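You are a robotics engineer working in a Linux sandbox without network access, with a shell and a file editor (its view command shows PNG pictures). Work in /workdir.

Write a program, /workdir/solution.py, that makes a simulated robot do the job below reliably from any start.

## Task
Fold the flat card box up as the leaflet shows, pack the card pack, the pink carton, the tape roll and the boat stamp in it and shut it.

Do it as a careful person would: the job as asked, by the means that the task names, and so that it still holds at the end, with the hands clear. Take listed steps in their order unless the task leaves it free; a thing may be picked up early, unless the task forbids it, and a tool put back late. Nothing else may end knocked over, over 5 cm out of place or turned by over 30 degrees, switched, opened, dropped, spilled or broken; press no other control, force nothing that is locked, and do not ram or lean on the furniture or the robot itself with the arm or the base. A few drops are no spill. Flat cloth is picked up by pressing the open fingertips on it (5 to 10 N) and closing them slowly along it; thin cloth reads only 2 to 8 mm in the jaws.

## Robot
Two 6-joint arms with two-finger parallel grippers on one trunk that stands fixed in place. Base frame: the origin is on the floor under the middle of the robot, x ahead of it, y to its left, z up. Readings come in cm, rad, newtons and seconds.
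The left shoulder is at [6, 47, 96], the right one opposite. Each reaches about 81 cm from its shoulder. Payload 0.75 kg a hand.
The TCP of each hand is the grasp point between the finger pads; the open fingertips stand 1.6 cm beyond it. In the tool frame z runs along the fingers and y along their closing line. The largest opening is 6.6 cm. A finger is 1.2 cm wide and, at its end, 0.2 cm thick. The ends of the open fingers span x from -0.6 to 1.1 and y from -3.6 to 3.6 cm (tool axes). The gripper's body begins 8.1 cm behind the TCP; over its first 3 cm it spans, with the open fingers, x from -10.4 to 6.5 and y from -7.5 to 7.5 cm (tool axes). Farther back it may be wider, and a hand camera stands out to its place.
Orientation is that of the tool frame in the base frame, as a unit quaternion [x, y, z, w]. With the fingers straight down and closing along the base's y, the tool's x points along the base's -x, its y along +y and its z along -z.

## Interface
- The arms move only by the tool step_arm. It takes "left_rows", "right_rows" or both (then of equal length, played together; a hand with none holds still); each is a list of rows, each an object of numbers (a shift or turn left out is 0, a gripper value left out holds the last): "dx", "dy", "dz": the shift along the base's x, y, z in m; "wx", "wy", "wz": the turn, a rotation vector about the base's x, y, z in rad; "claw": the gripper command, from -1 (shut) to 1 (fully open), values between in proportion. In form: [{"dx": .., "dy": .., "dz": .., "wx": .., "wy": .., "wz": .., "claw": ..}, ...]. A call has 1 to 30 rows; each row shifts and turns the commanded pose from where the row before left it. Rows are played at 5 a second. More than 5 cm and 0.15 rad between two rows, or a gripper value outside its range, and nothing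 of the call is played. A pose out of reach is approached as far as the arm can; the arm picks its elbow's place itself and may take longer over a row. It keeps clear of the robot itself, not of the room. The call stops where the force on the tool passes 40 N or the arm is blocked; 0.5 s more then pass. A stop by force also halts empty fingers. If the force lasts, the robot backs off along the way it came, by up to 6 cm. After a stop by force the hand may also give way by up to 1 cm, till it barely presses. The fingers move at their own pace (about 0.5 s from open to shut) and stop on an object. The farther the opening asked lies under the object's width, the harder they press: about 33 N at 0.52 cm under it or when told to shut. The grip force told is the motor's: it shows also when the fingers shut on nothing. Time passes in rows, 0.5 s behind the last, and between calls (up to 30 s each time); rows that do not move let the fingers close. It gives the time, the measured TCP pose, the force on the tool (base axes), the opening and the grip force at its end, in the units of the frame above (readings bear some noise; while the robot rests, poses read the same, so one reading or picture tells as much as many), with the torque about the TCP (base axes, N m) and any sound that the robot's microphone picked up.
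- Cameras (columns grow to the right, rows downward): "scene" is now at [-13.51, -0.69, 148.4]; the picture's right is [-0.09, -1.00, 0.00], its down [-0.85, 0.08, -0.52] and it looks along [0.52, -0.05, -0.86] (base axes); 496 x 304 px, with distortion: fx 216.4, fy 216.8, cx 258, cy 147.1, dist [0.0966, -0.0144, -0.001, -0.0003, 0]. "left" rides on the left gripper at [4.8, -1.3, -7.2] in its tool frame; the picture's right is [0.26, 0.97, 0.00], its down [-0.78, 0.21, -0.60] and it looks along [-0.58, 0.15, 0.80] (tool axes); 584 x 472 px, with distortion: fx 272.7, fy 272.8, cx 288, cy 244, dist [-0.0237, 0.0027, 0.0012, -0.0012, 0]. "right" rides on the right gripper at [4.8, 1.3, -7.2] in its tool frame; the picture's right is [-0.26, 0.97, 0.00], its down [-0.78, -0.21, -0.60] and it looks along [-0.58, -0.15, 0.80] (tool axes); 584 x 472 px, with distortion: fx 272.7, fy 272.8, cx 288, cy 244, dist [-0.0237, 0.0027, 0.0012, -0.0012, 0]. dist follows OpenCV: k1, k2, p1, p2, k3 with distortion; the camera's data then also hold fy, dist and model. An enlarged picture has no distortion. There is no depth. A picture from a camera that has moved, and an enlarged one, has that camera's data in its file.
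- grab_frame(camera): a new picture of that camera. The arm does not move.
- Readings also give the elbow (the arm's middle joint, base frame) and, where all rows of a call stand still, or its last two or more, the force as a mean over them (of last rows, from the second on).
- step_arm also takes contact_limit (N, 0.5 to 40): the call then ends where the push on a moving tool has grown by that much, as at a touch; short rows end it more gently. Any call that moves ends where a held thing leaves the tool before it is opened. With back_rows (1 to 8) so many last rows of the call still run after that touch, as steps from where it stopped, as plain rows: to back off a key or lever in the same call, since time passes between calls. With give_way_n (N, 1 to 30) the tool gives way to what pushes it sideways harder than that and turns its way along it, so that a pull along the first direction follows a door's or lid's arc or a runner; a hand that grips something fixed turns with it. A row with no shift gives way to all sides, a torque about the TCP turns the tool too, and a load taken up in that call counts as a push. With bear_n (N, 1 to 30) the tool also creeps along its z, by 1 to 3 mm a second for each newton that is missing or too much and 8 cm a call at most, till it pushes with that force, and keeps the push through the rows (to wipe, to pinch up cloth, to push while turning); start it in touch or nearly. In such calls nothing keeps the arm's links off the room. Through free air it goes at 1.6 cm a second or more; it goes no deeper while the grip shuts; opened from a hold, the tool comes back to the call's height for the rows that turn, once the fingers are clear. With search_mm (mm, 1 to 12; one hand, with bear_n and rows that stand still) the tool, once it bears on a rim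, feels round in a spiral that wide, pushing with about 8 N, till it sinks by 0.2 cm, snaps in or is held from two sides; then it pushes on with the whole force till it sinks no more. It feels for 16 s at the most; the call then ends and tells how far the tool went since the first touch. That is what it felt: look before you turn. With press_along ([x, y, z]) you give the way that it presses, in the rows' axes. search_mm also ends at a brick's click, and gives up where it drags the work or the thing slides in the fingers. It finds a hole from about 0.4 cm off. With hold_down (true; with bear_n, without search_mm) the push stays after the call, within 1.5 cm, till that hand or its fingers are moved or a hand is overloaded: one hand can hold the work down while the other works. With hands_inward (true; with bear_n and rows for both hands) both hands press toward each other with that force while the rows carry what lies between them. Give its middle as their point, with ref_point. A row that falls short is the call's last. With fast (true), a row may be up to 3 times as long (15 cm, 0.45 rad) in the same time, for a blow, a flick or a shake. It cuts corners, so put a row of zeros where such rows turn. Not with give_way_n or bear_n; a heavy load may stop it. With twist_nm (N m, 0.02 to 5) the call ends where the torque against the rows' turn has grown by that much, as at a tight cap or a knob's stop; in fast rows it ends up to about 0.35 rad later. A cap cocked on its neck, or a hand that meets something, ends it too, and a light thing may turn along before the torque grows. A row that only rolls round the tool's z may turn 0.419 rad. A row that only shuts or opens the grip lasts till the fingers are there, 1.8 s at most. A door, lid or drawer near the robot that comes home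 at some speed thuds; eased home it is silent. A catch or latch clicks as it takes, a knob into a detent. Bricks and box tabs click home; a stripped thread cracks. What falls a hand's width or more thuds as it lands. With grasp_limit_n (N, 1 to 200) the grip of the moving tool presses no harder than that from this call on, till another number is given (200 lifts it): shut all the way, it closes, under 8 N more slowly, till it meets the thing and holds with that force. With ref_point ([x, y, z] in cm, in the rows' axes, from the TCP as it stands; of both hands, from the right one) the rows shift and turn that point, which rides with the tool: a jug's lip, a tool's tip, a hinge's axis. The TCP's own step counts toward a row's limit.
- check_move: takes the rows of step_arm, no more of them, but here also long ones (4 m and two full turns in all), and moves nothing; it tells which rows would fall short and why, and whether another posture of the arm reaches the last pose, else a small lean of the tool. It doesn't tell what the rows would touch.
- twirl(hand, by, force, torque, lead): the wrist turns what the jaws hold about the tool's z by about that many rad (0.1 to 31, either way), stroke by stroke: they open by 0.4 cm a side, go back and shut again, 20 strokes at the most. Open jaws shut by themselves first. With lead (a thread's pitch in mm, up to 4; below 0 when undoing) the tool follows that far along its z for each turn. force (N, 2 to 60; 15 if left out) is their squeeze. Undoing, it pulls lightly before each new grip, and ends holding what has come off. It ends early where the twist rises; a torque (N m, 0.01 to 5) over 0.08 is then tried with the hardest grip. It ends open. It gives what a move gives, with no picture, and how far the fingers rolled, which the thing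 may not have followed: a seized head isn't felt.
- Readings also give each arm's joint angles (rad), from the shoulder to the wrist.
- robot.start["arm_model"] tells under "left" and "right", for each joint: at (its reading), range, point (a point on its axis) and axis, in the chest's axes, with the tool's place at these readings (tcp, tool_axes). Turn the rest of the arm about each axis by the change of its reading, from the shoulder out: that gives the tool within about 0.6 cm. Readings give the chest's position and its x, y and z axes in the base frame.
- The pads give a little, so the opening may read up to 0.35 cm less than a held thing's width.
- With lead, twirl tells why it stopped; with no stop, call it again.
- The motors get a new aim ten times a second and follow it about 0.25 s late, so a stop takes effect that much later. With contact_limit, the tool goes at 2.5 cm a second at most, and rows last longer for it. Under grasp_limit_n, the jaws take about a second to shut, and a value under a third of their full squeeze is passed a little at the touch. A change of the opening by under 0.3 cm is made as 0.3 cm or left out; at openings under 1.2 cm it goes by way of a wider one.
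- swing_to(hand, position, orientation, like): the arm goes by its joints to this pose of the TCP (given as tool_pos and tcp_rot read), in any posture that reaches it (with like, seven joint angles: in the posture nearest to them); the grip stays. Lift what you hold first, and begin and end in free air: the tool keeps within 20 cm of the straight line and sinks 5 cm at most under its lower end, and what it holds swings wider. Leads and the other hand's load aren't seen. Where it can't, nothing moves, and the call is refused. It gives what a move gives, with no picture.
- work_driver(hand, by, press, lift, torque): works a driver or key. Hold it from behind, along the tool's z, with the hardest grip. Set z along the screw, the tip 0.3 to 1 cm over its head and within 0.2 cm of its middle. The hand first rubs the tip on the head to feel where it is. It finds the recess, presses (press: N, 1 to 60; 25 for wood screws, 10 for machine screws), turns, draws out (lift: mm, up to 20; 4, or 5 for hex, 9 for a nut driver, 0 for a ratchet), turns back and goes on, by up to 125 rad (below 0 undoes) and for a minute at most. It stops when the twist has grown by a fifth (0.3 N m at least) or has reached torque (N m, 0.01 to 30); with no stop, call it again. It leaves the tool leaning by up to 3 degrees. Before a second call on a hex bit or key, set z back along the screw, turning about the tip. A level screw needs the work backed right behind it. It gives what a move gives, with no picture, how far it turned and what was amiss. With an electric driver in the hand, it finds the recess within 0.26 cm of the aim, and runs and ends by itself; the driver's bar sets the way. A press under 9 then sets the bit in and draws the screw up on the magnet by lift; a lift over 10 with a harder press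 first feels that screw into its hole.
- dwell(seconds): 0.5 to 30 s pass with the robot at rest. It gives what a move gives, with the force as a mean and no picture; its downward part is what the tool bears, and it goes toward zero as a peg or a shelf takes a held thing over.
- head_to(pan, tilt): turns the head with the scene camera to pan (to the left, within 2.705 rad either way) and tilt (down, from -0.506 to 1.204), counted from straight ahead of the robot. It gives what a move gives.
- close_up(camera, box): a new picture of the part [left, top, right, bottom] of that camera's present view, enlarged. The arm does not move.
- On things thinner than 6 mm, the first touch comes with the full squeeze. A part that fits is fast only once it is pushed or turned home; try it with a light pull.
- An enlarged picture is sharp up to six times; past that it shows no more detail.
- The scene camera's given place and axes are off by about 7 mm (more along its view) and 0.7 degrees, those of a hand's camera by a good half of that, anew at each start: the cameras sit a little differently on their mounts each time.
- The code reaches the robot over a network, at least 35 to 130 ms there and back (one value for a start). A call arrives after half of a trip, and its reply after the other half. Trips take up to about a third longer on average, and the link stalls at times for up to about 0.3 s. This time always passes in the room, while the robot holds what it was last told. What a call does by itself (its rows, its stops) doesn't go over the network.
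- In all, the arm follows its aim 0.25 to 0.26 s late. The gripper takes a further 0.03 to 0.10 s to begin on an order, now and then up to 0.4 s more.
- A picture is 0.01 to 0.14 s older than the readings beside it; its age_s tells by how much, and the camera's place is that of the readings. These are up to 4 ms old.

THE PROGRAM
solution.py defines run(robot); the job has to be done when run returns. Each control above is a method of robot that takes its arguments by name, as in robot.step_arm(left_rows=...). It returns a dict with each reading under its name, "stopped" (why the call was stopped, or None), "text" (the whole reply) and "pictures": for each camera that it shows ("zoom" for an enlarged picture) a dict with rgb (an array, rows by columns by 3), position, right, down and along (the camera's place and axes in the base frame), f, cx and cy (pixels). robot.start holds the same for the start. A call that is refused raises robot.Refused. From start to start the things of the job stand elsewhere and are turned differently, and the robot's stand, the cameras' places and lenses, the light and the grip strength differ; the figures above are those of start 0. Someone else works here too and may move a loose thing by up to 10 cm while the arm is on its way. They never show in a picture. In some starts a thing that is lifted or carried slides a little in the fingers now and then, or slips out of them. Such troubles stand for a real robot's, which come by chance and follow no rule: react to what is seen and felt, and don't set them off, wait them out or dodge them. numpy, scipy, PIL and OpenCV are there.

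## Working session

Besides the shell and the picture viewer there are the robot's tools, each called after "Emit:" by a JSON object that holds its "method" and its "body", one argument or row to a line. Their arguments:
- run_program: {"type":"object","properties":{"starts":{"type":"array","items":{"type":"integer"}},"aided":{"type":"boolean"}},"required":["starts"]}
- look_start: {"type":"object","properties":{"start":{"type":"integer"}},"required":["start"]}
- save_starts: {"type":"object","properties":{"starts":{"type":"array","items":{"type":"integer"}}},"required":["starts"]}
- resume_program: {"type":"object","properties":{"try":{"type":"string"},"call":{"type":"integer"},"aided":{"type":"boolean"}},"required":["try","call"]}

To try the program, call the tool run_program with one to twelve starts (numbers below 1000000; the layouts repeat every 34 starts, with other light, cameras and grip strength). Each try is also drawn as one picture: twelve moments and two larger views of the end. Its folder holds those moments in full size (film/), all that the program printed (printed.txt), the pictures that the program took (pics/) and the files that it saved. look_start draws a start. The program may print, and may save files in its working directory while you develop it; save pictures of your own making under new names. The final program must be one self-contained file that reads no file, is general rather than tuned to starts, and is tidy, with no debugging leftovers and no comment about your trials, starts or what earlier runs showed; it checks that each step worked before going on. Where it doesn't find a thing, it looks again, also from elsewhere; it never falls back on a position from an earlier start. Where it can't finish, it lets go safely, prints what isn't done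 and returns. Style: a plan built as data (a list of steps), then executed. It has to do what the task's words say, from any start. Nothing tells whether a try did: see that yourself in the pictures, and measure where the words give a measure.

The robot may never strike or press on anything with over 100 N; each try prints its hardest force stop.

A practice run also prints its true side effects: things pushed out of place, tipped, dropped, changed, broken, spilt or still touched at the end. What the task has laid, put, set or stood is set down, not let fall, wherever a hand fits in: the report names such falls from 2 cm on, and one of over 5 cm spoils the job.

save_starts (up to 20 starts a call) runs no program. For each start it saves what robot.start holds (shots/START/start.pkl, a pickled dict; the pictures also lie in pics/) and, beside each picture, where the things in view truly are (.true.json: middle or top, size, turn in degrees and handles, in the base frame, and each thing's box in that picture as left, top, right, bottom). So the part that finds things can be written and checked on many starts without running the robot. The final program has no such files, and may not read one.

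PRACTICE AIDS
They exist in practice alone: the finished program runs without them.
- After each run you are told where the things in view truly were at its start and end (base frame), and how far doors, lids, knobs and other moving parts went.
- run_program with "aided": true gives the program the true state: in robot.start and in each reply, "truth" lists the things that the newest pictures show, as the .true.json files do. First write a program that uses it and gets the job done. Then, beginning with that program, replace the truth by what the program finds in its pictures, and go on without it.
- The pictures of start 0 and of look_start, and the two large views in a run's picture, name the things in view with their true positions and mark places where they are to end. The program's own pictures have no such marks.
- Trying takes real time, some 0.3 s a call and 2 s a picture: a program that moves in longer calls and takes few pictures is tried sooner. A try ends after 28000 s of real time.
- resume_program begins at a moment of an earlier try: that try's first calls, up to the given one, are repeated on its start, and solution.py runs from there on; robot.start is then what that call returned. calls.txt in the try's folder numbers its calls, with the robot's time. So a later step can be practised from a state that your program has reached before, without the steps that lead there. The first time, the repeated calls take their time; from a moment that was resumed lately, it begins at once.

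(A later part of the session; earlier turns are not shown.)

```bash
cd /workdir; cat dev/fold.py dev/moves.py
```

```text
# ---------------------------------------------------------------- strokes: the poses of a hand, given the box

def grip_pose(box, name, along, reach, width, skew, flip, off=0.0):
    """Jaws about a panel, the tips `reach` from its crease and `off` to its outer side."""
    c, out, normal = box.hinge(name)
    axis = cross(out, normal)
    F = about(axis, box.angles[name])
    R = F @ about(normal, skew) @ frame(-out, normal * flip)
    return at(c + axis * along + F @ (out * reach - normal * off), R, width)


def backed(pose, by):
    return shifted(pose, -by * pose[1][:, 2])


def pin_stroke(box, name):
    def make(u, v, tilt, toward, spin):
        return [at(box.point(name, u, v, CARD / 2), leaning(heading(spin), heading(toward) * tilt))]
    return make


def pin_settings(spots):
    leans = [(0, 0)] + [(tilt, toward) for tilt in (15, 30) for toward in range(0, 360, 45)]
    return [(cost + tilt / 150, (u, v, tilt, toward, spin))
            for cost, u, v in spots for tilt, toward in leans for spin in range(0, 360, 45)]


def skews(limit, step=10):
    return [(abs(skew) / 100, (skew, flip)) for skew in range(-limit, limit + 1, step) for flip in (1, -1)]


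def start_stroke(box):
    """Take the overhanging right front ear in the jaws and turn the right side up by it."""
    def make(skew, flip):
        def pose(angle, width, off=0.0):
            return grip_pose(box.folded({"right side": angle}), "right side", 9.0, 1.6, width, skew, flip, off)
        return [backed(pose(45, 6, 2), 4), pose(45, 6, 2), pose(45, 2.5, 0.6), pose(45, 0)] + \
               [pose(angle, 0) for angle in (60, 75, 90, 100, 85, 70, 52)] + [pose(52, 3), backed(pose(52, 3), 5)]
    return make


def wall_stroke(name, along, boxes, reach=2.0):
    """Take a wall in the jaws, lead it through these states of the box and let go."""
    def make(skew, flip):
        def pose(box, width):
            low = np.clip((75 - box.angles[name]) / 25, 0, 1)
            return grip_pose(box, name, along, reach, width, skew, flip, -0.33 if name == "front wall" else -0.22 * low * width)
        return [backed(pose(boxes[0], 3), 4), pose(boxes[0], 3)] + [pose(box, 0) for box in boxes] + \
               [pose(boxes[-1], 2), backed(pose(boxes[-1], 2), 5)]
    return make


def hinged(box, name, by):
    """The box with that panel left where it is and all the rest turned up about its crease."""
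    c, out, normal = box.hinge(name)
    F = about(cross(out, normal), -by)
    return Box(c + F @ (box.middle - c), F @ box.axes, dict(box.angles, **{name: box.angles[name] + by}))


def press_stroke(box, name, length):
    """One finger pad pushes a raised panel over, and its tip lays it flat."""
    c, out, normal = box.hinge(name)
    axis, start = cross(out, normal), box.angles[name] - 8

    def make(along, first, last, skew, flip):
        def pose(angle):
            lean = np.interp(angle, [45, 110], [first, last])
            L, F = about(axis, -lean), about(axis, angle)
            way = L @ -normal if angle < 90 - lean else F @ -out
            edge = c + axis * along + F @ (out * length - normal * CARD / 2)
            point = edge + way * min(np.interp(angle, [40, 70], [1.3, 0.9]), (edge[2] - TABLE - 0.45) / max(0.1, -way[2]))
            return at(point, L @ about(out, skew) @ frame(-normal, out * flip), 4.0, flip)
        poses = [pose(angle) for angle in np.linspace(start, 136, int((136 - start) / 12) + 2)]
        return [shifted(poses[0], out * 1.2)] + poses
    return make


def ear_stroke(box, name):
    """One fingertip drags an ear round, low down so that the side wall stays up; then the jaws pinch the two together."""
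    crease, out = PANELS[name][1:3]
    inward, out, up = box.axes @ (-np.sign(crease[0]), 0, 0), box.axes @ out, box.axes[:, 2]
    foot, radius = box.point("floor", np.sign(crease[0]) * HALF_U, crease[1]), 4.4 if "front" in name else 3.9

    spin = cross(out, inward)

    def make(skew, last, flip):
        def pose(angle):
            late, F = np.interp(angle, [45, 100], [0, 1]), about(spin, np.clip(angle, -25, 25))
            R = leaning(inward * flip, (1 - late) * F @ (skew * out - 23 * inward) + late * (skew * out - last * inward))
            point = foot + radius * about(spin, angle) @ out + up * np.interp(angle, [0, 90], [1.1, 1.5])
            return at(point, R, np.interp(angle, [45, 85], [0, 6]), flip)
        first = min(box.angles[name], 100) - 28
        poses = [pose(angle) for angle in np.linspace(first, 130, int((130 - first) / 15) + 2)]
        return poses + [at(foot - out * 3.0 + inward * 0.3 + up * 1.6, poses[-1][1], width) for width in (3.5, 0.0)]
    return make


FRONT = ("front wall", "wall top", "inner wall")
ROLL = [(-3, 0, 0), (12, 8, 6), (28, 12, 10), (48, 10, 9), (67, 9, 8), (84, 8, 6), (90, 18, 11), (90, 34, 12), (89, 52, 12),
        (88, 70, 12), (88, 84, 14), (88, 85, 19), (88, 86, 30), (88, 88, 42), (88, 88, 54)]


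def roll_stroke(box):
    """One finger lifts the front wall and rolls its inner part over; then the jaws pinch the two together, low down."""
    U, V, W = box.axes.T

    def make(u, first, last, skew, flip):
        def pose(angles):
            total, bent = sum(angles), box.folded(dict(zip(FRONT, angles)))
            lean = np.interp(total, [30, 120, 190], [first, last, 0])
            R = about(U, lean) @ about(V, skew) @ frame(-W, V * flip)
            point = bent.point("inner wall", u, -15.85, -CARD / 2) - V * np.interp(total, [0, 90, 130], [0.8, 0.5, 0])
            inset = np.interp(total, [100, 150, 204, 218, 230], [1.3, 0.95, 0.95, 0.7, 0.3])
            point += 1.8 * R[:, 2] if total < 90 - lean else inset * bent.place("inner wall")[0][:, 1]
            return at(point, R, np.interp(total, [120, 170, 186, 192, 204, 218, 230], [0, 5.6, 5.4, 4.2, 4.0, 3.75, 3.45]), flip)
        poses = [pose(angles) for angles in ROLL]
        low = [at(box.point("floor", u, v, 0.5), poses[-1][1], width) for v, width in ((-5.5, 3.0), (-5.95, 2.0), (-6.35, 0.0))]
        return [shifted(poses[0], -V * 2.5)] + poses + low
    return make


def click_stroke(box):
    """The lower fingertip of the slightly open jaws comes down on the front wall's top."""
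    def make(u, tilt, toward, spin):
        R = leaning(heading(box.yaw + spin), heading(box.yaw + toward) * tilt)
        return [at(box.point("floor", u, -6.25, WALL + 0.35), R, 1.2, -np.sign(R[2, 1]))]
    return make


def tipped(box, by):
    """The box tipped forward over the foot of its front wall."""
    F, foot = about(box.axes[:, 0], by), box.point("floor", 0, -HALF_V)
    return Box(foot + F @ (box.middle - foot), F @ box.axes, box.angles)


def lift_stroke(box):
    """Take the raised lid's end in the jaws and stand the back wall up by it."""
    def make(along, skew, flip):
        def pose(angle, width):
            return grip_pose(box.folded({"back wall": angle, "lid": 0}), "lid", along, 10.8, width, skew, flip)
        return [backed(pose(38, 5.5), 9), pose(38, 5.5)] + [pose(angle, 0) for angle in (42, 60, 75, 88, 99, 80, 65, 50)] + \
               [pose(50, 3), backed(pose(50, 3), 7)]
    return make


def bend_stroke(box, name, last):
    """Take a wing or the flap of the lid in the jaws, turn it about its crease and let it spring back."""
    def make(along, skew, flip, lid):
        def pose(angle, width):
            back = box.angles["back wall"] + lid * np.clip(angle / last, 0, 1)
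            return grip_pose(box.folded({name: angle, "back wall": back}), name, along, 1.8, width, skew, flip)
        first, rest = box.angles[name], 0.565 * last - 2
        return [backed(pose(first, 4), 6), pose(first, 4)] + [pose(angle, 0) for angle in np.linspace(first, last, 8)] + \
               [pose(angle, 0) for angle in np.linspace(last, rest, 4)[1:]] + [pose(rest, 2), backed(pose(rest, 2), 6)]
    return make


def pinch_stroke(box, name):
    """One finger lies behind the lid, the other on the rim of a wing or the flap: shutting, they crease it sharply."""
    def make(along, skew, flip, behind, upright):
        lift = max(0, upright - box.angles["back wall"] - box.angles["lid"])

        def pose(angle, wider, raised=1.0):
            c, out, normal = box.folded({key: box.angles[key] + raised * lift / 2 for key in ("back wall", "lid")}).hinge(name)
            axis = cross(out, normal)
            back = c + axis * along - out * behind - normal * CARD / 2
            span = c + axis * along + about(axis, angle) @ (out * 3.45 - normal * CARD / 2) - back
            tilt = np.degrees(np.arctan2(span @ out, span @ normal)) - 8 * np.cos(np.radians(skew))
            F = about(axis, -max(0, tilt - (1 - raised) * lift * (name == "lid flap")))
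            R, width = F @ about(normal, skew) @ frame(-out, normal * flip), np.clip(span @ F @ normal + wider, 0, OPEN)
            return at(back - F @ normal * max(0, wider) / 2 * (1 - raised * (lift > 0)), R, width, -flip)
        first = box.angles[name]
        last = pose(175, -1)
        return [backed(pose(first, 1.4, 0), 6), pose(first, 1.4, 0), pose(first, 1.0, 0.5), pose(first, 0.6)] + \
               [pose(angle, -0.3) for angle in np.linspace(first + 5, 160, 9)] + [last, last, pose(130, 1, 0.5), backed(pose(130, 1, 0.5), 6)]
    return make


TUCK = [(63, 60), (64, 76), (65, 92), (66, 104), (68, 112), (72, 112), (76, 110)]


def shut_stroke(box):
    """The shut fingers push the lid up and over. Then the jaws open: one finger stays on the lid, one backs the back wall."""
    U, V, W = box.axes.T
    back, lid = box.angles["back wall"], box.angles["lid"]

    def make(u, skew, flip):
        def axes(lean):
            return about(U, -lean) @ frame(-W, V * flip) @ about((0, 1, 0), skew)

        def push(back, lid, off=0.0):
            total = back + lid
            bent, v = box.folded({"back wall": back, "lid": lid}), 10.98 + np.interp(total, [70, 110], [10.3, 7.5])
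            point = bent.point("lid", u, v, -np.interp(total, [45, 75], [1.3, 0.2]) - off)
            return at(point, axes(np.interp(total, [110, 150], [50, 15])))

        def straddle(lid, behind=CARD / 2, below=0.9):
            slope = np.radians(90 - lid)
            lean = slope + np.arcsin((CARD / 2 - behind * np.sin(slope) + below * np.cos(slope)) / OPEN)
            return at(box.point("floor", u, HALF_V + behind, WALL - below), axes(np.degrees(lean)), OPEN, flip)

        totals = [total for total in range(50, 151, 10) if total > back + lid + 4]
        backs = np.interp(totals, [back + lid, 115, 130], [back, 80, 90])
        first = push(back, lid, 1.2)
        return [backed(first, 6), first] + [push(b, total - b) for b, total in zip(backs, totals)] + \
               [straddle(62, 0.9, -1.5), straddle(62, 1.0, 0.7)] + [straddle(lid) for lid, _ in TUCK + [(80, 0), (86, 0)]]
    return make


def tuck_stroke(box):
    """The fingertips first bear on the front wall's top, then push the flap in behind it."""
    U, V, W = box.axes.T

    def make(u, lean, skew, flip):
        R = about(U, lean) @ about(V, skew) @ frame(-W, V * flip)

        def pose(lid, flap, off=0.0):
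            bent = box.folded({"back wall": 90, "lid": lid, "lid flap": max(flap, box.angles["lid flap"])})
            return at(bent.point("lid flap", u, 25.5, -CARD / 2 - 0.1 - off), R)
        hold = at(box.point("floor", u, -6.25, WALL + CARD / 2), R, 1.2, flip)
        return [hold, backed(hold, 5), pose(*TUCK[0], 1.5)] + [pose(*angles) for angles in TUCK]
    return make


# ---------------------------------------------------------------- plain moves

PARK = {"left": np.array([29.0, 37.0, 96.0]), "right": np.array([28.0, -33.0, 96.0])}
WORK = np.array([35.0, 5.0, TABLE])      # the middle of the place where both hands reach


def natural(hand, point, spin=0.0):
    """Tool axes that lean toward the shoulder only as far as the reach needs."""
    back = (hand.arm.shoulder - point) * (1, 1, 0)
    lean = np.clip((np.linalg.norm(back) - 55) * 2.6, 0, 45)
    return leaning(about(UP, spin) @ cross(back, UP), unit(back) * lean)


def park(bot):
    """Both hands go out of the scene camera's way and turn their own cameras to the work, the higher one first."""
    for hand in sorted(bot.hands, key=lambda hand: -hand.pose[0][2]):
        place = PARK[hand.side]
        away = unit((place - WORK) * (1, 1, 0))
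        if np.linalg.norm(hand.pose[0] - place) > 3:
            travel(hand, (place, leaning(cross(away, UP), away * 36), OPEN), bot.box)


def lead(hand, way, step=0.8, free=False):
    """Follow the poses; where the opening changes much, the hand waits for its fingers."""
    poses, width = [], hand.aim[2]
    for pose in way:
        poses += [pose] * (3 if abs(pose[2] - width) > 1.4 else 1)
        width = pose[2]
    if hand.move(poses, step, 0.08, free):
        raise Trouble(f"the {hand.side} hand was stopped")


def seize(hand, way):
    """Follow the poses, the last of which shuts the jaws on card."""
    lead(hand, way)
    if not 0.1 < hand.opening < 1.3:
        raise Trouble(f"the card isn't in the {hand.side} hand's jaws")


def knead(hand, way, rows=2):
    """Follow the poses one by one while the jaws work on card that gives way under them."""
    for pose in way:
        for _ in range(4):
            stopped = hand.move([pose] * (3 if abs(pose[2] - hand.aim[2]) > 1.4 else rows), 0.9, 0.08)
            if not stopped:
                break
            if "held thing" not in stopped:
                raise Trouble(f"the {hand.side} hand was stopped")


def urge(hand, way, most=0.07):
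    """Follow the poses against a resistance: the command runs ahead by what the hand falls short."""
    for pose in way:
        for _ in range(3):
            knead(hand, [pose], 1)
            hand.push = np.clip(hand.push + 0.8 * (hand.arm.joints(*pose[:2]) - hand.q), -most, most)
            if np.linalg.norm(hand.pose[0] - pose[0]) < 0.45:
                break


def urge_both(bot, lefts, rights, most=0.07):
    """As `urge`, for the two hands at once."""
    for goals in zip(lefts, rights):
        goals = dict(zip((bot.left, bot.right), goals))
        for _ in range(3):
            stopped = bot.step({hand: hand.rows(between([hand.aim, goal], 0.6, 0.06)) for hand, goal in goals.items()})
            if stopped and "held thing" not in stopped:
                raise Trouble("the hands were stopped")
            for hand, goal in goals.items():
                hand.push = np.clip(hand.push + 0.8 * (hand.arm.joints(*goal[:2]) - hand.q), -most, most)
            if all(np.linalg.norm(hand.pose[0] - goal[0]) < 0.3 for hand, goal in goals.items()):
                break


def ease(hand):
    """Take the push out of the command."""
    hand.push, hand.aim = np.zeros(6), (*hand.pose, hand.aim[2])


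def settle(hand, pose):
    for _ in range(4):
        lead(hand, [pose], 1.0, True)
        if np.linalg.norm(hand.pose[0] - pose[0]) < 0.15:
            break


def hover(hand, pose, box, height=6.0):
    travel(hand, shifted(pose, UP * height), box)


def alight(hand, pose):
    lead(hand, [shifted(pose, UP * 2)], 3.0, True)
    settle(hand, pose)


def bear(hand, newtons, direction=-UP, **options):
    """Creep on till the fingertips push that hard in this direction."""
    beyond = hand.arm.give(hand.q, direction * (newtons + 3))
    hand.bot.step({hand: STILL * 10}, bear_n=newtons, press_along=unit(beyond).tolist(), **options)
    hand.command = (hand.command[0] + beyond, hand.command[1])


def pin(hand, pose, newtons=14):
    """From above the pose, set the fingertips down and keep them pushing."""
    alight(hand, shifted(pose, UP * 0.6))
    bear(hand, newtons, hold_down=True)


def rise(hand, by=7.0, way=None):
    p, R = hand.pose
    way = unit(UP - R[:, 2]) if way is None else way
    lead(hand, [(p + way * d, R, hand.aim[2]) for d in (0.1, 0.5, 1.2, by)], 3.0, True)


def draw(bot, ways, newtons):
    """The hands bear on what lies under them and draw it over the table along their ways."""
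    for hand, way in ways.items():
        alight(hand, shifted(way[0], UP * 0.6))

    def play(rows):
        if bot.step(rows, bear_n=newtons, press_along=[0, 0, -1]):
            raise Trouble("the hands were stopped")

    play(dict.fromkeys(ways, STILL * 8))
    offs = {hand: hand.pose[0] - way[0][0] for hand, way in ways.items()}
    for first in (1, -1):
        play({hand: hand.rows([shifted(pose, offs[hand]) for pose in way[first:]]) for hand, way in ways.items()})
    for hand in ways:
        rise(hand)


def let_go(bot):
    """Whatever the hands are at: open them a little and draw them up and back, gripping ones first."""
    for hand in sorted(bot.hands, key=lambda hand: -hand.opening):
        p, R = hand.pose
        if p[2] < TABLE + 21:
            ease(hand)
            width, way = min(OPEN, hand.opening + 3), unit(UP - 2 * R[:, 2])
            for pose in [(p, R, width)] * 2 + [(p + way * d, R, width) for d in (1, 4, 8)]:
                with suppress(Trouble):
                    hand.move([pose, pose], 1.5)
```

```bash
cd /workdir; cat dev/steps.py
```

```text
# ---------------------------------------------------------------- the steps

def slide(bot, goal):
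    """Both hands bear on the flat blank and draw it over the table."""
    box, ways = bot.box, {}
    states = [box.moved(box.middle + (goal.middle - box.middle) * t, box.yaw + wrapped(goal.yaw - box.yaw) * t) for t in np.linspace(0, 1, 15)]
    for hand, spot, spin in ((bot.left, (-2, 16), 0), (bot.right, (4, 0), 120)):
        ways[hand] = [at(point, natural(hand, point, spin)) for state in states for point in [state.point("floor", *spot, CARD / 2)]]
        hover(hand, ways[hand][0], box)
    confirm(bot)
    draw(bot, ways, 6)


def carry(bot, goal):
    """One hand takes a raised wall and leads the box by it, all the way or as far as it can."""
    box = bot.box
    states, keep = passage(bot, box, goal.middle, goal.yaw), Keep([box], PANELS)
    walls = [name for name in ("right side", "left side") if box.angles[name] > 35]
    for count in (len(states), len(states) // 2 + 1, 2):
        options = [(cost + crowding(swept, bot.other(hand).balls), hand, make(*setting))
                   for hand in bot.hands for name in walls for make in [wall_stroke(name, -1, states[:count])]
                   for cost, setting, swept in rate(hand, make, skews(40), keep)[:1]]
        if options:
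            break
    else:
        raise Trouble("there is no room to move the box")
    cost, hand, way = min(options, key=lambda option: option[0])
    log('   carry', hand.side, cost, count, len(states), [(round(o[0], 2), o[1].side) for o in options])  # dbg
    hover(hand, way[0], box)
    confirm(bot)
    alight(hand, way[0])
    seize(hand, way[1:3])
    lead(hand, way[3:])
    rise(hand)


def pinned(hand, make, settings, keep, box, panel, spots, pin_keep=None):
    """Choose a stroke and a hold for the other hand, set the hold, and bring the hand to the stroke's start."""
    holder, hold = hand.bot.other(hand), pin_stroke(box, panel)
    cost, setting, spot = best_pair(rate(hand, make, settings, keep), rate(holder, hold, pin_settings(spots), pin_keep or Keep([box])))
    yield cost
    way, (spot,) = make(*setting), hold(*spot)
    hover(hand, way[0], box)
    hover(holder, spot, box)
    confirm(hand.bot)
    pin(holder, spot)
    alight(hand, way[0])
    return way


def start_side(bot, box):
    way = yield from pinned(bot.right, start_stroke(box), skews(30), Keep([box], PANELS), box, "floor", [(0, -2, 4), (0, 2, 5), (0.02, -6, 4)])
    lead(bot.right, way[1:])
    rise(bot.right)
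    rise(bot.left)


def start_left_side(bot, box):
    """The left side stays pinned to the table while the rest is turned up by the right side."""
    angle = box.angles["right side"]
    up = [hinged(box, "left side", a).folded({"right side": angle - a * 0.1}) for a in (0, 10, 20, 30, 40, 48, 55, 61, 52, 43, 34)]
    down = [hinged(box, "left side", a) for a in (24, 12, 0)]
    way = yield from pinned(bot.right, wall_stroke("right side", -1.5, up + down), skews(40), Keep([box], PANELS), box, "left side",
                 [(0, -10.4, v) for v in (0, 4, -4)], Keep(up[:9:2], ("floor",)))
    seize(bot.right, way[1:3])
    lead(bot.right, way[3:2 + len(up)], 1.5)
    shot(bot)  # dbg
    rise(bot.left)
    lead(bot.right, way[2 + len(up):], 1.5)
    rise(bot.right)


def press_side(bot, box, side, name):
    hand = getattr(bot, side)
    sign = 1 if "left" in name else -1
    settings = [(abs(skew) / 100 + abs(last - 20) / 200 + abs(first - 25) / 200 + abs(along) / 100, (along, first, last, skew, flip))
                for along in (-3, 0, 3) for first in (15, 30) for last in (10, 25) for skew in range(-30, 31, 15) for flip in (1, -1)]
    way = yield from pinned(hand, press_stroke(box, name, 4.33), settings, Keep([box], PANELS), box, "floor",
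                    [(0, sign * 3, v) for v in (-4, 0, 4)])
    out = box.hinge(name)[1]
    urge(hand, way[1:])
    bear(hand, 22, unit(-UP - 0.4 * out))
    shot(bot)  # dbg
    p, R = hand.pose
    lead(hand, [(p + UP * z + out * x, R, 4.0) for x, z in ((1, 3), (3, 5), (3, 9))], 2.0, True)
    rise(bot.other(hand))


def ear_spots(name):
    u, v = (-1 if "right" in name else 1), (1 if "front" in name else -1)
    return [(0, u * a, v * b) for a, b in ((4, 3), (0, 3), (4, -2))] + [(0.05, u * a, v * b) for a, b in ((5, 10), (0, 10), (5, 14))]


EAR_SETTINGS = [(abs(skew) / 100 + abs(last) / 100, (skew, last, flip))
                for skew in range(-30, 41, 10) for last in (-10, 0, 10) for flip in (1, -1)]


def fold_ear(bot, box, side, name):
    hand = getattr(bot, side)
    way = yield from pinned(hand, ear_stroke(box, name), EAR_SETTINGS, Keep([box], (name, PANELS[name][0])), box, "floor", ear_spots(name))
    urge(hand, way[1:-2], 0.03)
    ease(hand)
    lead(hand, way[-2:])
    shot(bot)  # dbg
    p, R, _ = way[-1]
    lead(hand, [(p, R, 2.0), (p + UP * 5, R, 2.0)], 1.5)
    rise(hand, 3)
    rise(bot.other(hand))


ROLL_SETTINGS = [(abs(skew - 20) / 100 + abs(u - 1) / 100 + abs(first - 30) / 200, (u, first, last, skew, flip))
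                 for u in (0, 2) for first in (20, 30) for last in (0, 15) for skew in (10, 20, 30) for flip in (1, -1)]
ROLL_SPOTS = [(abs(v) / 30, u, v) for u in (-4, 0) for v in (0, 2)]
CLICK_SETTINGS = [(abs(u + 6) / 30 + tilt / 200 + abs(np.sin(np.radians(spin))) / 5, (u, tilt, toward, spin))
                  for u in (-7, -6, -5) for tilt in (15, 25, 35) for toward in (150, 180, 210) for spin in range(0, 360, 30)]


def roll_front(bot, box):
    """The right hand rolls the wall and pinches its tabs over their slots; the left one presses them home."""
    left, right = bot.hands
    way = yield from pinned(right, roll_stroke(box), ROLL_SETTINGS, Keep([box], FRONT), box, "floor", ROLL_SPOTS)
    urge(right, way[1:-3], 0.04)
    for _ in range(2):
        ease(right)
        urge(right, way[-3:-2], 0.02)
        ease(right)
        knead(right, way[-2:])
        if right.opening < 1.15:
            break
    else:
        raise Trouble("the inner wall doesn't go down")
    ease(right)
    rise(left, 6, UP)
    V = box.axes[:, 1]
    rolled = Box(box.middle + V * ((right.pose[0] - box.middle) @ V + 6.38), box.axes, dict(box.angles, **dict.fromkeys(FRONT, 90)))
    press = click_stroke(rolled)
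    spot, = press(*choose(left, press, CLICK_SETTINGS, Keep([rolled], PANELS)))
    hover(left, spot, rolled, 3)
    clicks = bot.clicks
    pin(left, spot, 12)
    p, R = right.pose
    knead(right, [(p, R, 2.5)])
    if bot.clicks == clicks:
        raise Trouble("the tabs didn't click")
    bot.locked = True
    lead(right, [(p + UP * 0.5, R, 2.5), (p + UP * 5, R, 2.5)], 1.5)
    rise(right, 3)
    rise(left)


FLOOR_SPOTS = [(abs(v - 2) / 40, u, v) for u in (-3, 0, 3) for v in (-2, 0, 2, 4)]
LIFT_SETTINGS = [(abs(skew) / 100 + abs(along) / 50, (along, skew, flip)) for along in (-3, 0, 3) for skew in range(-45, 46, 15) for flip in (1, -1)]


def bend_settings(name):
    if "wing" in name:
        sign = 1 if "right" in name else -1
        return [(abs(skew - 65) / 100 + abs(lid) / 100, (-1.7 * sign, skew * sign, flip, lid))
                for skew in (45, 55, 65, 75) for flip in (1, -1) for lid in (0, 20)]
    return [(abs(skew) / 200 + abs(lid) / 100, (along, skew, flip, lid))
            for along in (-3, 0, 3) for skew in range(-60, 61, 15) for flip in (1, -1) for lid in (0, -20)]


def in_air(bot, hand, box, make, settings):
    holder, hold = bot.other(hand), pin_stroke(box, "floor")
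    cost, setting, spot = best_pair(rate(hand, make, settings, Keep([box], PANELS)), rate(holder, hold, pin_settings(FLOOR_SPOTS), Keep([box])))
    yield cost
    way = make(*setting)
    travel(hand, backed(way[0], 2), box)
    hover(holder, hold(*spot)[0], box)
    confirm(bot)
    pin(holder, hold(*spot)[0])
    settle(hand, way[0])
    lead(hand, way[1:3], 1.2)
    knead(hand, way[3:-2])
    shot(bot)  # dbg
    lead(hand, way[-2:], 1.2)
    rise(hand, 3)
    rise(holder)


def raise_back(bot, box):
    """One hand tips the tray so that the other can take the lid's end."""
    tip, lift = wall_stroke("front wall", 0, [box, tipped(box, 10), tipped(box, 21), tipped(box, 10), box]), lift_stroke(box)
    keep = Keep([box], PANELS)
    cost, held, lifted = best_pair(rate(bot.right, tip, skews(40), keep), rate(bot.left, lift, LIFT_SETTINGS, keep))
    yield cost
    hold, way = tip(*held), lift(*lifted)
    travel(bot.left, backed(way[0], 2), box)
    hover(bot.right, hold[0], box)
    confirm(bot)
    alight(bot.right, hold[0])
    seize(bot.right, hold[1:3])
    lead(bot.right, hold[3:5])
    shot(bot)  # dbg
    lead(bot.left, way[:2], 1.5)
    lead(bot.right, hold[5:7])
    lead(bot.left, way[2:7], 1.5)
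    shot(bot)  # dbg
    lead(bot.left, way[7:], 1.5)
    lead(bot.right, hold[7:])
    rise(bot.right)


def bend(bot, box, side, name, last):
    return in_air(bot, getattr(bot, side), box, bend_stroke(box, name, last), bend_settings(name))


def pinch_settings(name):
    if "wing" in name:
        sign = 1 if "right" in name else -1
        return [(abs(skew - 80) / 100, (-1.7 * sign, skew * sign, flip, 3.2, 0)) for skew in (60, 70, 80, 90) for flip in (1, -1)]
    return [(abs(skew) / 200 + (upright - 70) / 100, (along, skew, flip, 3.6, upright))
            for along in (-3, 0, 3) for skew in range(-45, 46, 15) for flip in (1, -1) for upright in (70, 80, 90)]


def crease(bot, box, side, name):
    return in_air(bot, getattr(bot, side), box, pinch_stroke(box, name), pinch_settings(name))


SHUT_SETTINGS = [(abs(skew) / 100 + abs(u) / 50, (u, skew, flip)) for u in (-2, 0) for skew in range(-30, 31, 15) for flip in (1, -1)]
TUCK_SETTINGS = [(abs(skew) / 100 + abs(lean - 45) / 100 + abs(u) / 50, (u, lean, skew, flip))
                 for u in (0, 2) for lean in (35, 45) for skew in range(-30, 31, 15) for flip in (1, -1)]


def shut(bot, box):
    left, right = bot.hands
    push, tuck = shut_stroke(box), tuck_stroke(box)
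    cost, pushed, tucked = best_pair(rate(left, push, SHUT_SETTINGS, Keep([box.folded({"back wall": 0, "lid": 0})], PANELS)),
                                     rate(right, tuck, TUCK_SETTINGS, Keep([box, box.folded({"back wall": 90, "lid": 50})], PANELS)))
    yield cost
    way, front = push(*pushed), tuck(*tucked)
    travel(left, way[0], box)
    hover(right, front[0], box)
    confirm(bot)
    pin(right, front[0], 12)
    settle(left, way[0])
    first = -len(TUCK) - 2
    lead(left, way[1:first + 1], 1.2)
    shot(bot)  # dbg
    p, R = right.pose
    lead(right, [backed((p, R, 1.2), d) for d in (0.2, 1, 5)], 3.0, True)
    settle(right, front[2])
    urge_both(bot, way[first:-2], front[3:])
    shot(bot)  # dbg
    urge(left, way[-2:-1])
    ease(right)
    lead(right, [backed(right.aim, 1), backed(right.aim, 6)], 2.0, True)
    urge(left, way[-1:])
    shot(bot)  # dbg
    ease(left)
    rise(left)


LID_SPOTS = [(abs(u) / 30, u, 21.3) for u in (0, 3)]


def press_lid(bot, box):
    """The fingertips push the lid's front home."""
    box = box.folded({"back wall": 90, "lid": 90})
    press = pin_stroke(box, "lid")
    spot, = press(*choose(bot.right, press, pin_settings(LID_SPOTS), Keep([box], PANELS)))
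    yield 0
    spot = shifted((*spot[:2], 2.0), UP * CARD)
    hover(bot.right, spot, bot.box)
    confirm(bot)
    alight(bot.right, shifted(spot, UP * 2))
    bear(bot.right, 10)
    shot(bot)  # dbg
    rise(bot.right)


def drag(bot, hand, good, shift):
    make = drag_stroke(good, shift)
    way = make(*choose(hand, make, DRAG_SETTINGS, Keep([bot.box])))
    hover(hand, way[0], bot.box, 4)
    if good.name in GOODS and sighted(Shot(hand).view(), good)[0] < 0.5:
        raise Trouble(f"the {good.name} has moved")
    draw(bot, {hand: way}, 4)


def set_down(hand, pose):
    """Lower a held thing till it is at the pose or rests on something, and open the jaws."""
    held = (*pose[:2], 0.0)
    lead(hand, [shifted(held, UP * 2.4)], 2.0, True)
    settle(hand, shifted(held, UP * 2.2))
    for height in (1.5, 0.8, 0.3, -0.1):
        lead(hand, [shifted(held, UP * height)])
        if hand.pose[0][2] - hand.aim[0][2] > 0.5:
            break
    ease(hand)
    knead(hand, [(*hand.pose, pose[2])], 3)


def pack(bot, box, name):
    """Put a thing at its place in the box; one that is out of easy reach is first drawn nearer."""
    yield 0
    keep = Keep([box], PANELS)
    for _ in range(3):
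        good = find_good(bot, name)
        options = [(cost, hand, setting) for hand in bot.hands
                   for cost, setting, _ in rate(hand, take_stroke(good, box), take_settings(name), keep)[:1]]
        hand = min(bot.hands, key=lambda hand: np.linalg.norm(hand.arm.shoulder - good.foot))
        toward = (hand.arm.shoulder - good.foot) * (1, 1, 0)
        far = np.linalg.norm(toward) - 57.5
        log('   options', [(round(c, 2), h.side, s) for c, h, s in options], far)  # dbg
        if far < 2 or any(cost < 0.7 for cost, _, _ in options):
            break
        drag(bot, hand, good, unit(toward) * far)
    if not options:
        raise Trouble(f"there is no room to take the {name}")
    _, hand, setting = min(options, key=lambda option: option[0])
    travel(hand, take_stroke(good, box)(*setting)[0], box)
    score, good = sighted(Shot(hand).view(5), good)
    note_good(bot, None, score, good)  # dbg
    if score < 0.68:
        raise Trouble(f"the {name} has moved")
    way = take_stroke(good, box)(*setting)
    alight(hand, way[1])
    knead(hand, [(*way[1][:2], 0.0)], 3)
    if abs(hand.opening - good.width(setting[0])) > 0.5:
        raise Trouble(f"the {name} isn't in the jaws")
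    over = [(*pose[:2], 0.0) for pose in way[2:-2]]
    lead(hand, over, 2.0, True)
    try:
        confirm(bot)
    except Trouble:
        lead(hand, over[::-1], 2.0, True)
        set_down(hand, way[1])
        raise
    set_down(hand, way[-2])
    lead(hand, way[-1:], 1.5, True)
    score, good = sighted(Shot(hand).view(5), Good(name, box.point("floor", *GOODS[name][1], CARD / 2), good.yaw + spin_to_place(good, box, *setting)), 2.0)
    note_good(bot, None, score, good)  # dbg
    if score < 0.55:
        raise Trouble(f"the {name} isn't at its place")
    bot.packed.add(name)


def return_board(bot, _):
    """Push the board back if it came along with a thing that was drawn nearer."""
    yield 0
    park(bot)
    board = find_board(bot)
    if not board_is_home(bot):
        drag(bot, bot.right, board, bot.board_home.foot - board.foot)
        park(bot)
        find_board(bot)


def board_is_home(bot):
    return np.linalg.norm(bot.board.foot - bot.board_home.foot) < 2
```

```bash
cd /workdir; cat dev/main.py dev/looks.py dev/dbg.py
```

```text
# ---------------------------------------------------------------- the plan

# Where the box stands for a step: its middle's distance from the table's edge and along it, and its yaw from the edge.
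Station = namedtuple("Station", "inset along yaw play")
EAR_OVER_EDGE = Station(7.8, 19.0, -7, 1.0)
SIDES_ON_TABLE = Station(12.0, 19.5, -5, 2.0)
SQUARE = Station(15.5, 21.0, -10, 2.0)
ASKEW = Station(19.0, 19.0, 86, 2.0)
FRONT_OVER_EDGE = Station(10.5, 23.5, 23, 1.5)
FACING = Station(11.5, 23.3, 28, 2.5)

NEAR_BY = [(a, b, c) for a in (-2, 2) for b in (-4, 0, 4) for c in (-12, 0, 12)]

# `shapes` are the angles that a step may leave, the wanted ones first; `check` tells whether it has worked.
Step = namedtuple("Step", "what station action arguments shapes loose check")
SIDES, LID = ("right side", "left side"), ("back wall", "lid")
ROLLED = {"front wall": 89, "wall top": 82, "inner wall": 97, "right side": 89, "left side": 89, "right front ear": 89.5, "left front ear": 89.5}
SPRUNG = [dict(zip(FRONT, angles)) for angles in ((50, 45, 60), (48, 35, 8))]
SHUT = [dict(zip(LID + ("lid flap",), angles)) for angles in ((88, 89, 89), (77, 54, 70), (46, 45, 60))]


def reached(**least):
    return lambda bot: all(bot.box.angles[name.replace("_", " ")] > angle for name, angle in least.items())


def folding(what, station, action, side, name, rest, least, loose, *more):
    return Step(f"{what} the {name}", station, action, (side, name, *more), [{name: rest}], loose + (name,), reached(**{name: least}))


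def standing(side):
    name, ears = side + " side", (side + " front ear", side + " back ear")
    return Step("stand up the " + name, SQUARE, press_side, (side, name), [{name: 82, **dict.fromkeys(ears, -30)}], SIDES + ears, reached(**{name: 72}))


def packing(name):
    return Step(f"pack the {name}", FACING, pack, (name,), [{}], (), lambda bot: name in bot.packed)


def lid_down(least):
    return lambda bot: bot.box.angles["back wall"] > 82 and bot.box.angles["back wall"] + bot.box.angles["lid"] > least


PLAN = [
    Step("lift the right side", EAR_OVER_EDGE, start_side, (), [{"right side": 50}], SIDES[:1], reached(right_side=35)),
    Step("lift the left side", SIDES_ON_TABLE, start_left_side, (), [{"left side": 25}], SIDES, reached(left_side=13)),
    *map(standing, ("right", "left")),
    folding("fold in", SQUARE, fold_ear, "right", "right front ear", 90, 72, SIDES),
    folding("fold in", SQUARE, fold_ear, "left", "left back ear", 90, 72, SIDES),
    folding("fold in", ASKEW, fold_ear, "right", "left front ear", 90, 72, SIDES),
    folding("fold in", ASKEW, fold_ear, "left", "right back ear", 90, 72, SIDES),
    Step("roll the front wall and lock its tabs", FRONT_OVER_EDGE, roll_front, (), [ROLLED] + SPRUNG, FRONT,
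         lambda bot: bot.locked and bot.box.angles["front wall"] > 80),
    Step("raise the back wall", FACING, raise_back, (), [{"back wall": 29, "lid": 19}], LID, reached(back_wall=18)),
    folding("bend", FACING, bend, "left", "left lid wing", 68, 50, LID, 130),
    folding("bend", FACING, bend, "left", "right lid wing", 68, 50, LID, 130),
    folding("crease", FACING, crease, "left", "left lid wing", 92, 82, LID),
    folding("crease", FACING, crease, "left", "right lid wing", 92, 82, LID),
    folding("bend", FACING, bend, "left", "lid flap", 58, 45, LID, 120),
    *map(packing, GOODS),
    Step("put the board back", None, return_board, (), [{}], (), board_is_home),
    Step("shut the lid", FACING, shut, (), SHUT, LID + ("lid flap",), lid_down(168)),
    Step("press the lid home", None, press_lid, (), [{"back wall": 90, "lid": 90}], LID, lid_down(177)),
]


def effort(bot, step, box):
    """What a step would cost with the box standing so."""
    try:
        return next(step.action(bot, box, *step.arguments))
    except Trouble:
        return np.inf


def best_stand(bot, step):
    """The box at the step's station, or near it where the hands have more room; and what the step costs there."""
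    along, (inset, place, yaw, _) = cross(bot.inward, UP), step.station
    best, least = None, (np.inf, np.inf)
    for far, more in ((0, [(0, 0, 0)]), (0.1, np.r_[np.diag((2, 2.5, 10)), -np.diag((2, 2.5, 10))]), (0.2, NEAR_BY)):
        if least[0] < far + 0.45:
            break
        for a, b, c in more:
            middle = bot.inward * (bot.edge + inset + a * (step.station is not EAR_OVER_EDGE)) + along * (place + b) + UP * (TABLE + CARD / 2)
            box = fitted_in(bot, bot.box.moved(middle, np.degrees(np.arctan2(along[1], along[0])) + yaw + c))
            cost = effort(bot, step, box)
            if best is None or cost + far < least[0]:
                best, least = box, (cost + far, cost)
    return best, least[1]


def bring(bot, step):
    """Move the box to where the step can be done."""
    for _ in range(5):
        box, (goal, cost) = bot.box, best_stand(bot, step)
        off = max(np.linalg.norm(goal.middle - box.middle), abs(wrapped(goal.yaw - box.yaw)) / 4)
        if off < 0.7 or off < step.station.play and effort(bot, step, box) < max(0.6, cost + 0.2):
            return
        log('  bring', goal.middle[:2], round(goal.yaw), 'cost %.2f' % cost)  # dbg
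        attempt(bot, carry if max(box.angles[name] for name in SIDES) > 35 else slide, goal)
        look(bot, [goal, box], () if bot.locked else SIDES)
        note_room(bot)


def work(bot, step):
    """An action first yields what it will cost, and then goes on to do its work."""
    list(step.action(bot, bot.box, *step.arguments))


def attempt(bot, action, *arguments):
    """Do something; if it goes wrong, get the hands clear and say what happened."""
    try:
        action(bot, *arguments)
    except (Trouble, bot.robot.Refused) as trouble:
        print(f"Letting go: {trouble}.")
        log('  TROUBLE', trouble)  # dbg
        let_go(bot)
        return False
    return True


def perform(bot, step, tries=4):
    for _ in range(tries):
        if step.check(bot):
            return
        log('STEP', step.what, bot.n)  # dbg
        if step.station:
            bring(bot, step)
        attempt(bot, work, step)
        look(bot, [bot.box.folded(shape) for shape in step.shapes] + [bot.box] * any(step.shapes), step.loose)
    if not step.check(bot):
        raise Trouble("it has failed again and again")


def run(robot):
    bot, left_to_do = Bot(robot, robot.start["arm_model"]), list(PLAN)
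    try:
        if not any(attempt(bot, survey) for _ in range(3)):
            raise Trouble("the flat box can't be measured")
        while left_to_do:
            perform(bot, left_to_do[0])
            left_to_do.pop(0)
        print("The box is folded, packed and shut.")
    except (Trouble, robot.Refused) as trouble:
        let_go(bot)
        print(f"Stopped: {trouble}. Not done: " + "; ".join(step.what for step in left_to_do))


# ---------------------------------------------------------------- looking

HEAD_POSES = [(0.12, 0.97), (0.5, 0.9), (-0.3, 0.9), (0.12, 0.7)]
SEEN = 0.5                  # a fit of the box counts from this agreement on


def scene(bot, points=None, margin=0.0):
    """The scene camera's view with the arms left out; enlarged, if points are given, to these and a margin (cm)."""
    if points is None:
        picture = bot.call("grab_frame", camera="scene")["pictures"]["scene"]
    else:
        pixels, size = bot.wide.project(points), np.array(bot.wide.clear.shape[::-1])
        margin *= bot.wide.f / np.linalg.norm(points.mean(0) - bot.wide.position)
        corners = np.clip(pixels.min(0) - margin, 0, size - 30), np.clip(pixels.max(0) + margin, 30, size)
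        picture = bot.call("close_up", camera="scene", box=[int(c) for c in np.concatenate(corners)])["pictures"]["zoom"]
    view = View(picture)
    view.position, view.axes = view.position + bot.scene_shift, bot.scene_turn @ view.axes
    for hand in bot.hands:
        view.hide_spheres(hand.balls)
    if points is None:
        bot.wide = view
    return view


def hide_box(view, box):
    for name in PANELS:
        R, t = box.place(name)
        view.hide(PANELS[name][3] @ R.T + t, int(1.2 * view.f / np.linalg.norm(box.middle - view.position)) + 1)
    return view


def note_room(bot):
    """Note the table's edge and all that is not the box."""
    view = hide_box(scene(bot), bot.box)
    if not bot.board_home:
        bot.inward, bot.edge = table_edge(view)
    bot.things = clutter(view, bot.inward, bot.edge)


def find_blank(bot):
    for pan, tilt in HEAD_POSES:
        bot.call("head_to", pan=pan, tilt=tilt)
        bot.scene_shift, bot.scene_turn = np.zeros(3), np.eye(3)
        box = search_box(scene(bot), Box(WORK + UP * CARD / 2, np.eye(3)), 30, range(0, 360, 4))
        view = scene(bot, box.dots(), 5)
        box = refine([view], box, (), (12, 8, 5, 3, 3))
        log('   blank', box.middle, box.yaw, agreement([view], box))  # dbg
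        if agreement([view], box) > 0.45:
            return box
    raise Trouble("the flat box is nowhere to be seen")


def survey(bot):
    """Find the blank, and learn from pictures of it how the arms and the cameras truly stand."""
    park(bot)
    first = bot.box = find_blank(bot)
    note_room(bot)
    shots = []
    for hand in bot.hands:
        for pose in viewpoints(hand, first, 8):
            with suppress(Trouble):
                travel(hand, pose, first)
                shots.append(Shot(hand))
        park(bot)
    view = scene(bot, first.dots(), 5)
    box, agreeing = fit_hands(bot.hands, shots, first)
    keep_data('shots', [(s.hand.side, s.picture, s.reading, s.opening, s.other) for s in shots], first)  # dbg
    if agreeing < 5 or agreement([view], first) < 0.45:
        raise Trouble("the pictures of the flat box don't agree")
    position, axes = view.position, view.axes
    fit_camera(view, box, (30, 20, 12, 6, 4, 3, 3), (0.9, 0.015))
    if agreement([view], box) < SEEN:
        raise Trouble("the scene camera doesn't bear the hands' cameras out")
    bot.box, bot.scene_shift, bot.scene_turn = box, view.position - position, view.axes @ axes.T
    note_room(bot)
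    bot.board_home = find_board(bot)


def views_of(bot, boxes, margin):
    return [scene(bot, np.vstack([box.dots() for box in boxes]), margin)] + [Shot(hand).view() for hand in bot.hands]


def look(bot, guesses, loose):
    """Find the box anew. The first guess is what is expected; the loose creases may have changed."""
    park(bot)
    for margin in (3, 8, 8):
        views = views_of(bot, guesses, margin)
        box = fit_box(views, guesses, loose)
        note_look(bot, views, guesses, loose, box)  # dbg
        if agreement(views, box) > SEEN and min(np.linalg.norm(box.middle - guess.middle) for guess in guesses) < margin:
            bot.box = box
            return
        wide = scene(bot)
        guesses = [search_box(wide, guess, 22, range(-90, 91, 4)) for guess in guesses + [box]][:4]
    raise Trouble("the box is not to be made out")


def confirm(bot):
    """With the hands on their way: is the box still where it was seen?"""
    views = views_of(bot, [bot.box], 3)
    log('   confirm %.2f' % agreement(views, bot.box))  # dbg
    if agreement(views, bot.box) < 0.42:
        raise Trouble("the box has moved")


def find_board(bot):
    view = hide_box(scene(bot), bot.box)
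    if bot.board:
        score, board = search_board(view, bot.board.foot, 22, bot.board.yaw + np.arange(-44, 45, 2))
    else:
        score, board = search_board(view, WORK + (15, -10, 0), 30, np.arange(0, 180, 2))
    log('   board %.2f' % score, board.foot, board.yaw)  # dbg
    if score < 0.2:
        raise Trouble("the board with the goods is not to be seen")
    bot.board = board
    return board


def find_good(bot, name):
    """Look for a thing on and about the board, then about the box, then from above with the hands' cameras."""
    park(bot)
    board, best = find_board(bot), (-np.inf,)
    for hand, around in [(None, board.foot), (None, bot.box.middle), (bot.right, board.foot), (bot.left, bot.box.middle)]:
        if hand:
            above = np.r_[around[:2], TABLE + 20] + 8 * unit((hand.arm.shoulder - around) * (1, 1, 0))
            travel(hand, (above, natural(hand, above), OPEN), bot.box)
        view = Shot(hand).view() if hand else scene(bot, around[None], 23)
        best = max(best, search_good(view, name, around, 20, board), key=lambda found: found[0])
        note_good(bot, view, *best)  # dbg
        if best[0] > 0.78:
            return best[1]
    if best[0] < 0.6:
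        raise Trouble(f"the {name} is nowhere to be seen")
    return best[1]


import pickle, time, traceback
np.set_printoptions(precision=2, suppress=True, linewidth=200, legacy='1.25')
LOG=open('log.txt','w'); DATA=[]; TRUTH={}; FRESH=set(); T0=time.time(); VERBOSE=[0]; SPENT={}
def log(*a): print(*a,file=LOG,flush=True)
def note(r):
    if r.get('truth'): FRESH.clear()
    for t in r.get('truth') or []: n=t['name'].replace('flat card box ',''); TRUTH[n]=t; FRESH.add(n)
_call=Bot.call; Bot.n=0
def call(self,name,**k):
    t=time.time(); r=_call(self,name,**k); note(r); self.n+=1; u=SPENT.setdefault(name,[0,0]); u[0]+=1; u[1]+=time.time()-t
    if r.get('stopped'): log('   STOP',self.n,r['stopped'][:90])
    for k_ in r:
        if 'out of reach' in k_: log('   SHORT',self.n,k_[:5],r[k_][:90])
    for line in r.get('text','').split('\n'):
        if 'heard' in line: log('   SOUND',self.n,line[:100])
    if name=='step_arm':
        DATA.append(dict(tag='move',n=self.n,truth=dict(TRUTH),stop=r.get('stopped'),hands={h.side:dict(aim=h.aim,pose=h.pose,w=h.opening,grip=h.grip,force=h.force) for h in self.hands if h.side+'_rows' in k},box=self.box and (self.box.middle,self.box.axes,self.box.angles)))
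    return r
Bot.call=call
SHORT={k:''.join(w[0] for w in k.split()) for k in CREASES}; SHORT['lid']='lid'; SHORT['lid flap']='flap'
def pack_view(v): return dict(rgb=v.rgb.astype(np.uint8),clear=v.clear.copy(),f=v.f,centre=v.centre,position=v.position,axes=v.axes)
def keep_data(tag,data,box): DATA.append(dict(tag=tag,data=data,box=(box.middle,box.axes,box.angles),truth=dict(TRUTH)))
def state(b):
    return dict(errors=[h.errors for h in b.hands],sag=[h.sag for h in b.hands],band=[h.band for h in b.hands],build=[h.build for h in b.hands],
        box=(b.box.middle,b.box.axes,b.box.angles),things=b.things,boards=[x and (x.foot,x.yaw) for x in (b.board,b.board_home)],
        plain={k:getattr(b,k) for k in ('scene_shift','scene_turn','inward','edge','locked')},packed=sorted(b.packed))
OFF=[None]
def note_look(b,views,guesses,loose,X):
    DATA.append(dict(tag='look',n=b.n,views=[pack_view(v) for v in views],guesses=[(g.middle,g.axes,g.angles) for g in guesses],loose=loose,box=(X.middle,X.axes,X.angles),truth=dict(TRUTH)))
    T=TRUTH.get('flat card box'); e=''
    if T: e='err %s %.0f'%(np.round((X.middle-T['centre'])[:2],1),wrapped(X.yaw-T['yaw']))+(' TILT %s'%T['tilt'] if T['tilt']>1 else '')
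    ang=' '.join('%s:%d'%(SHORT[k],round(X.angles[k]))+('(%d)'%round(TRUTH[k]['now']) if k in TRUTH and abs(TRUTH[k]['now']-X.angles[k])>3.5 else '') for k in CREASES if k in loose or (k in TRUTH and abs(TRUTH[k]['now']-X.angles[k])>8))
    log('  look',b.n,'%.2f'%agreement(views,X),np.round(X.middle[:2],1),'%.0f'%X.yaw,e,ang)
def note_good(b,view,score,g):
    T=TRUTH.get(g.name); e='err %s %.0f'%(np.round(g.foot+UP*g.size[2]/2-T['centre'],1),wrapped(g.yaw-T['yaw'],90)) if T else ''
    log('   good',b.n,g.name,'%.2f'%score,np.round(g.foot,1),round(g.yaw),e)
    if view: DATA.append(dict(tag='good',views=[pack_view(view)],truth=dict(TRUTH),name=g.name))
def shot(b):
    if VERBOSE[0]:
        v=scene(b,b.box.dots(),3); DATA.append(dict(tag='busy',n=b.n,views=[pack_view(v)],truth=dict(TRUTH)))
def work(b,step):
    for c in step.action(b,b.box,*step.arguments): log('   cost %.2f'%c,*(CHOSE if c else ()))
_perform=perform
def perform(b,step,*a):
    DATA.append(dict(tag='state',n=b.n,step=PLAN.index(step),state=state(b))); _perform(b,step,*a)
_run=run
def resume(robot,S,first,last):
    b=Bot(robot,MODEL); note(robot.start); b.n=N0
    for h,e,s,d,u in zip(b.hands,S['errors'],S['sag'],S['band'],S['build']):
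        h.build=(np.array(u[0]),np.array(u[1])); h.motors=Arm(*h.build); h.sag,h.band=np.array(s),np.array(d); h.correct(np.array(e)); h.restart()
    b.box=Box(*S['box']); b.things=np.array(S['things']); b.board,b.board_home=[x and Good('board',*x) for x in S['boards']]; b.packed=set(S['packed'])
    for k,v in S['plain'].items(): setattr(b,k,np.array(v) if isinstance(v,list) else v)
    scene(b)
    if 'job' in globals(): return job(b)
    for step in PLAN[first:last]: perform(b,step)
def run(robot):
    try:
        if 'RESUME' in globals(): resume(robot,*RESUME)
        else: _run(robot)
    except Exception: log(traceback.format_exc()[-900:])
    finally:
        log('end',round(time.time()-T0),'cpu',round(time.process_time()),{k:(a,round(b)) for k,(a,b) in SPENT.items()}); pickle.dump(DATA,open('data.pkl','wb'))
MODEL={"left": {"point": [[6.0, 47.0, -4.81], [6.0, 47.0, 0.0], [6.0, 47.0, 0.0], [18.39, 34.64, 25.08], [32.44, 20.62, 22.64], [39.47, 13.61, 21.42], [39.38, 13.74, 10.95]], "tcp": [39.31, 13.86, 1.45]}, "right": {"point": [[6.0, -47.0, -4.8], [6.0, -47.0, 0.0], [6.0, -47.0, 0.0], [4.34, -45.46, 30.5], [18.59, -58.69, 25.8], [25.71, -65.31, 23.46], [25.54, -65.18, 12.98]], "tcp": [25.38, -65.07, 3.49]}}
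```

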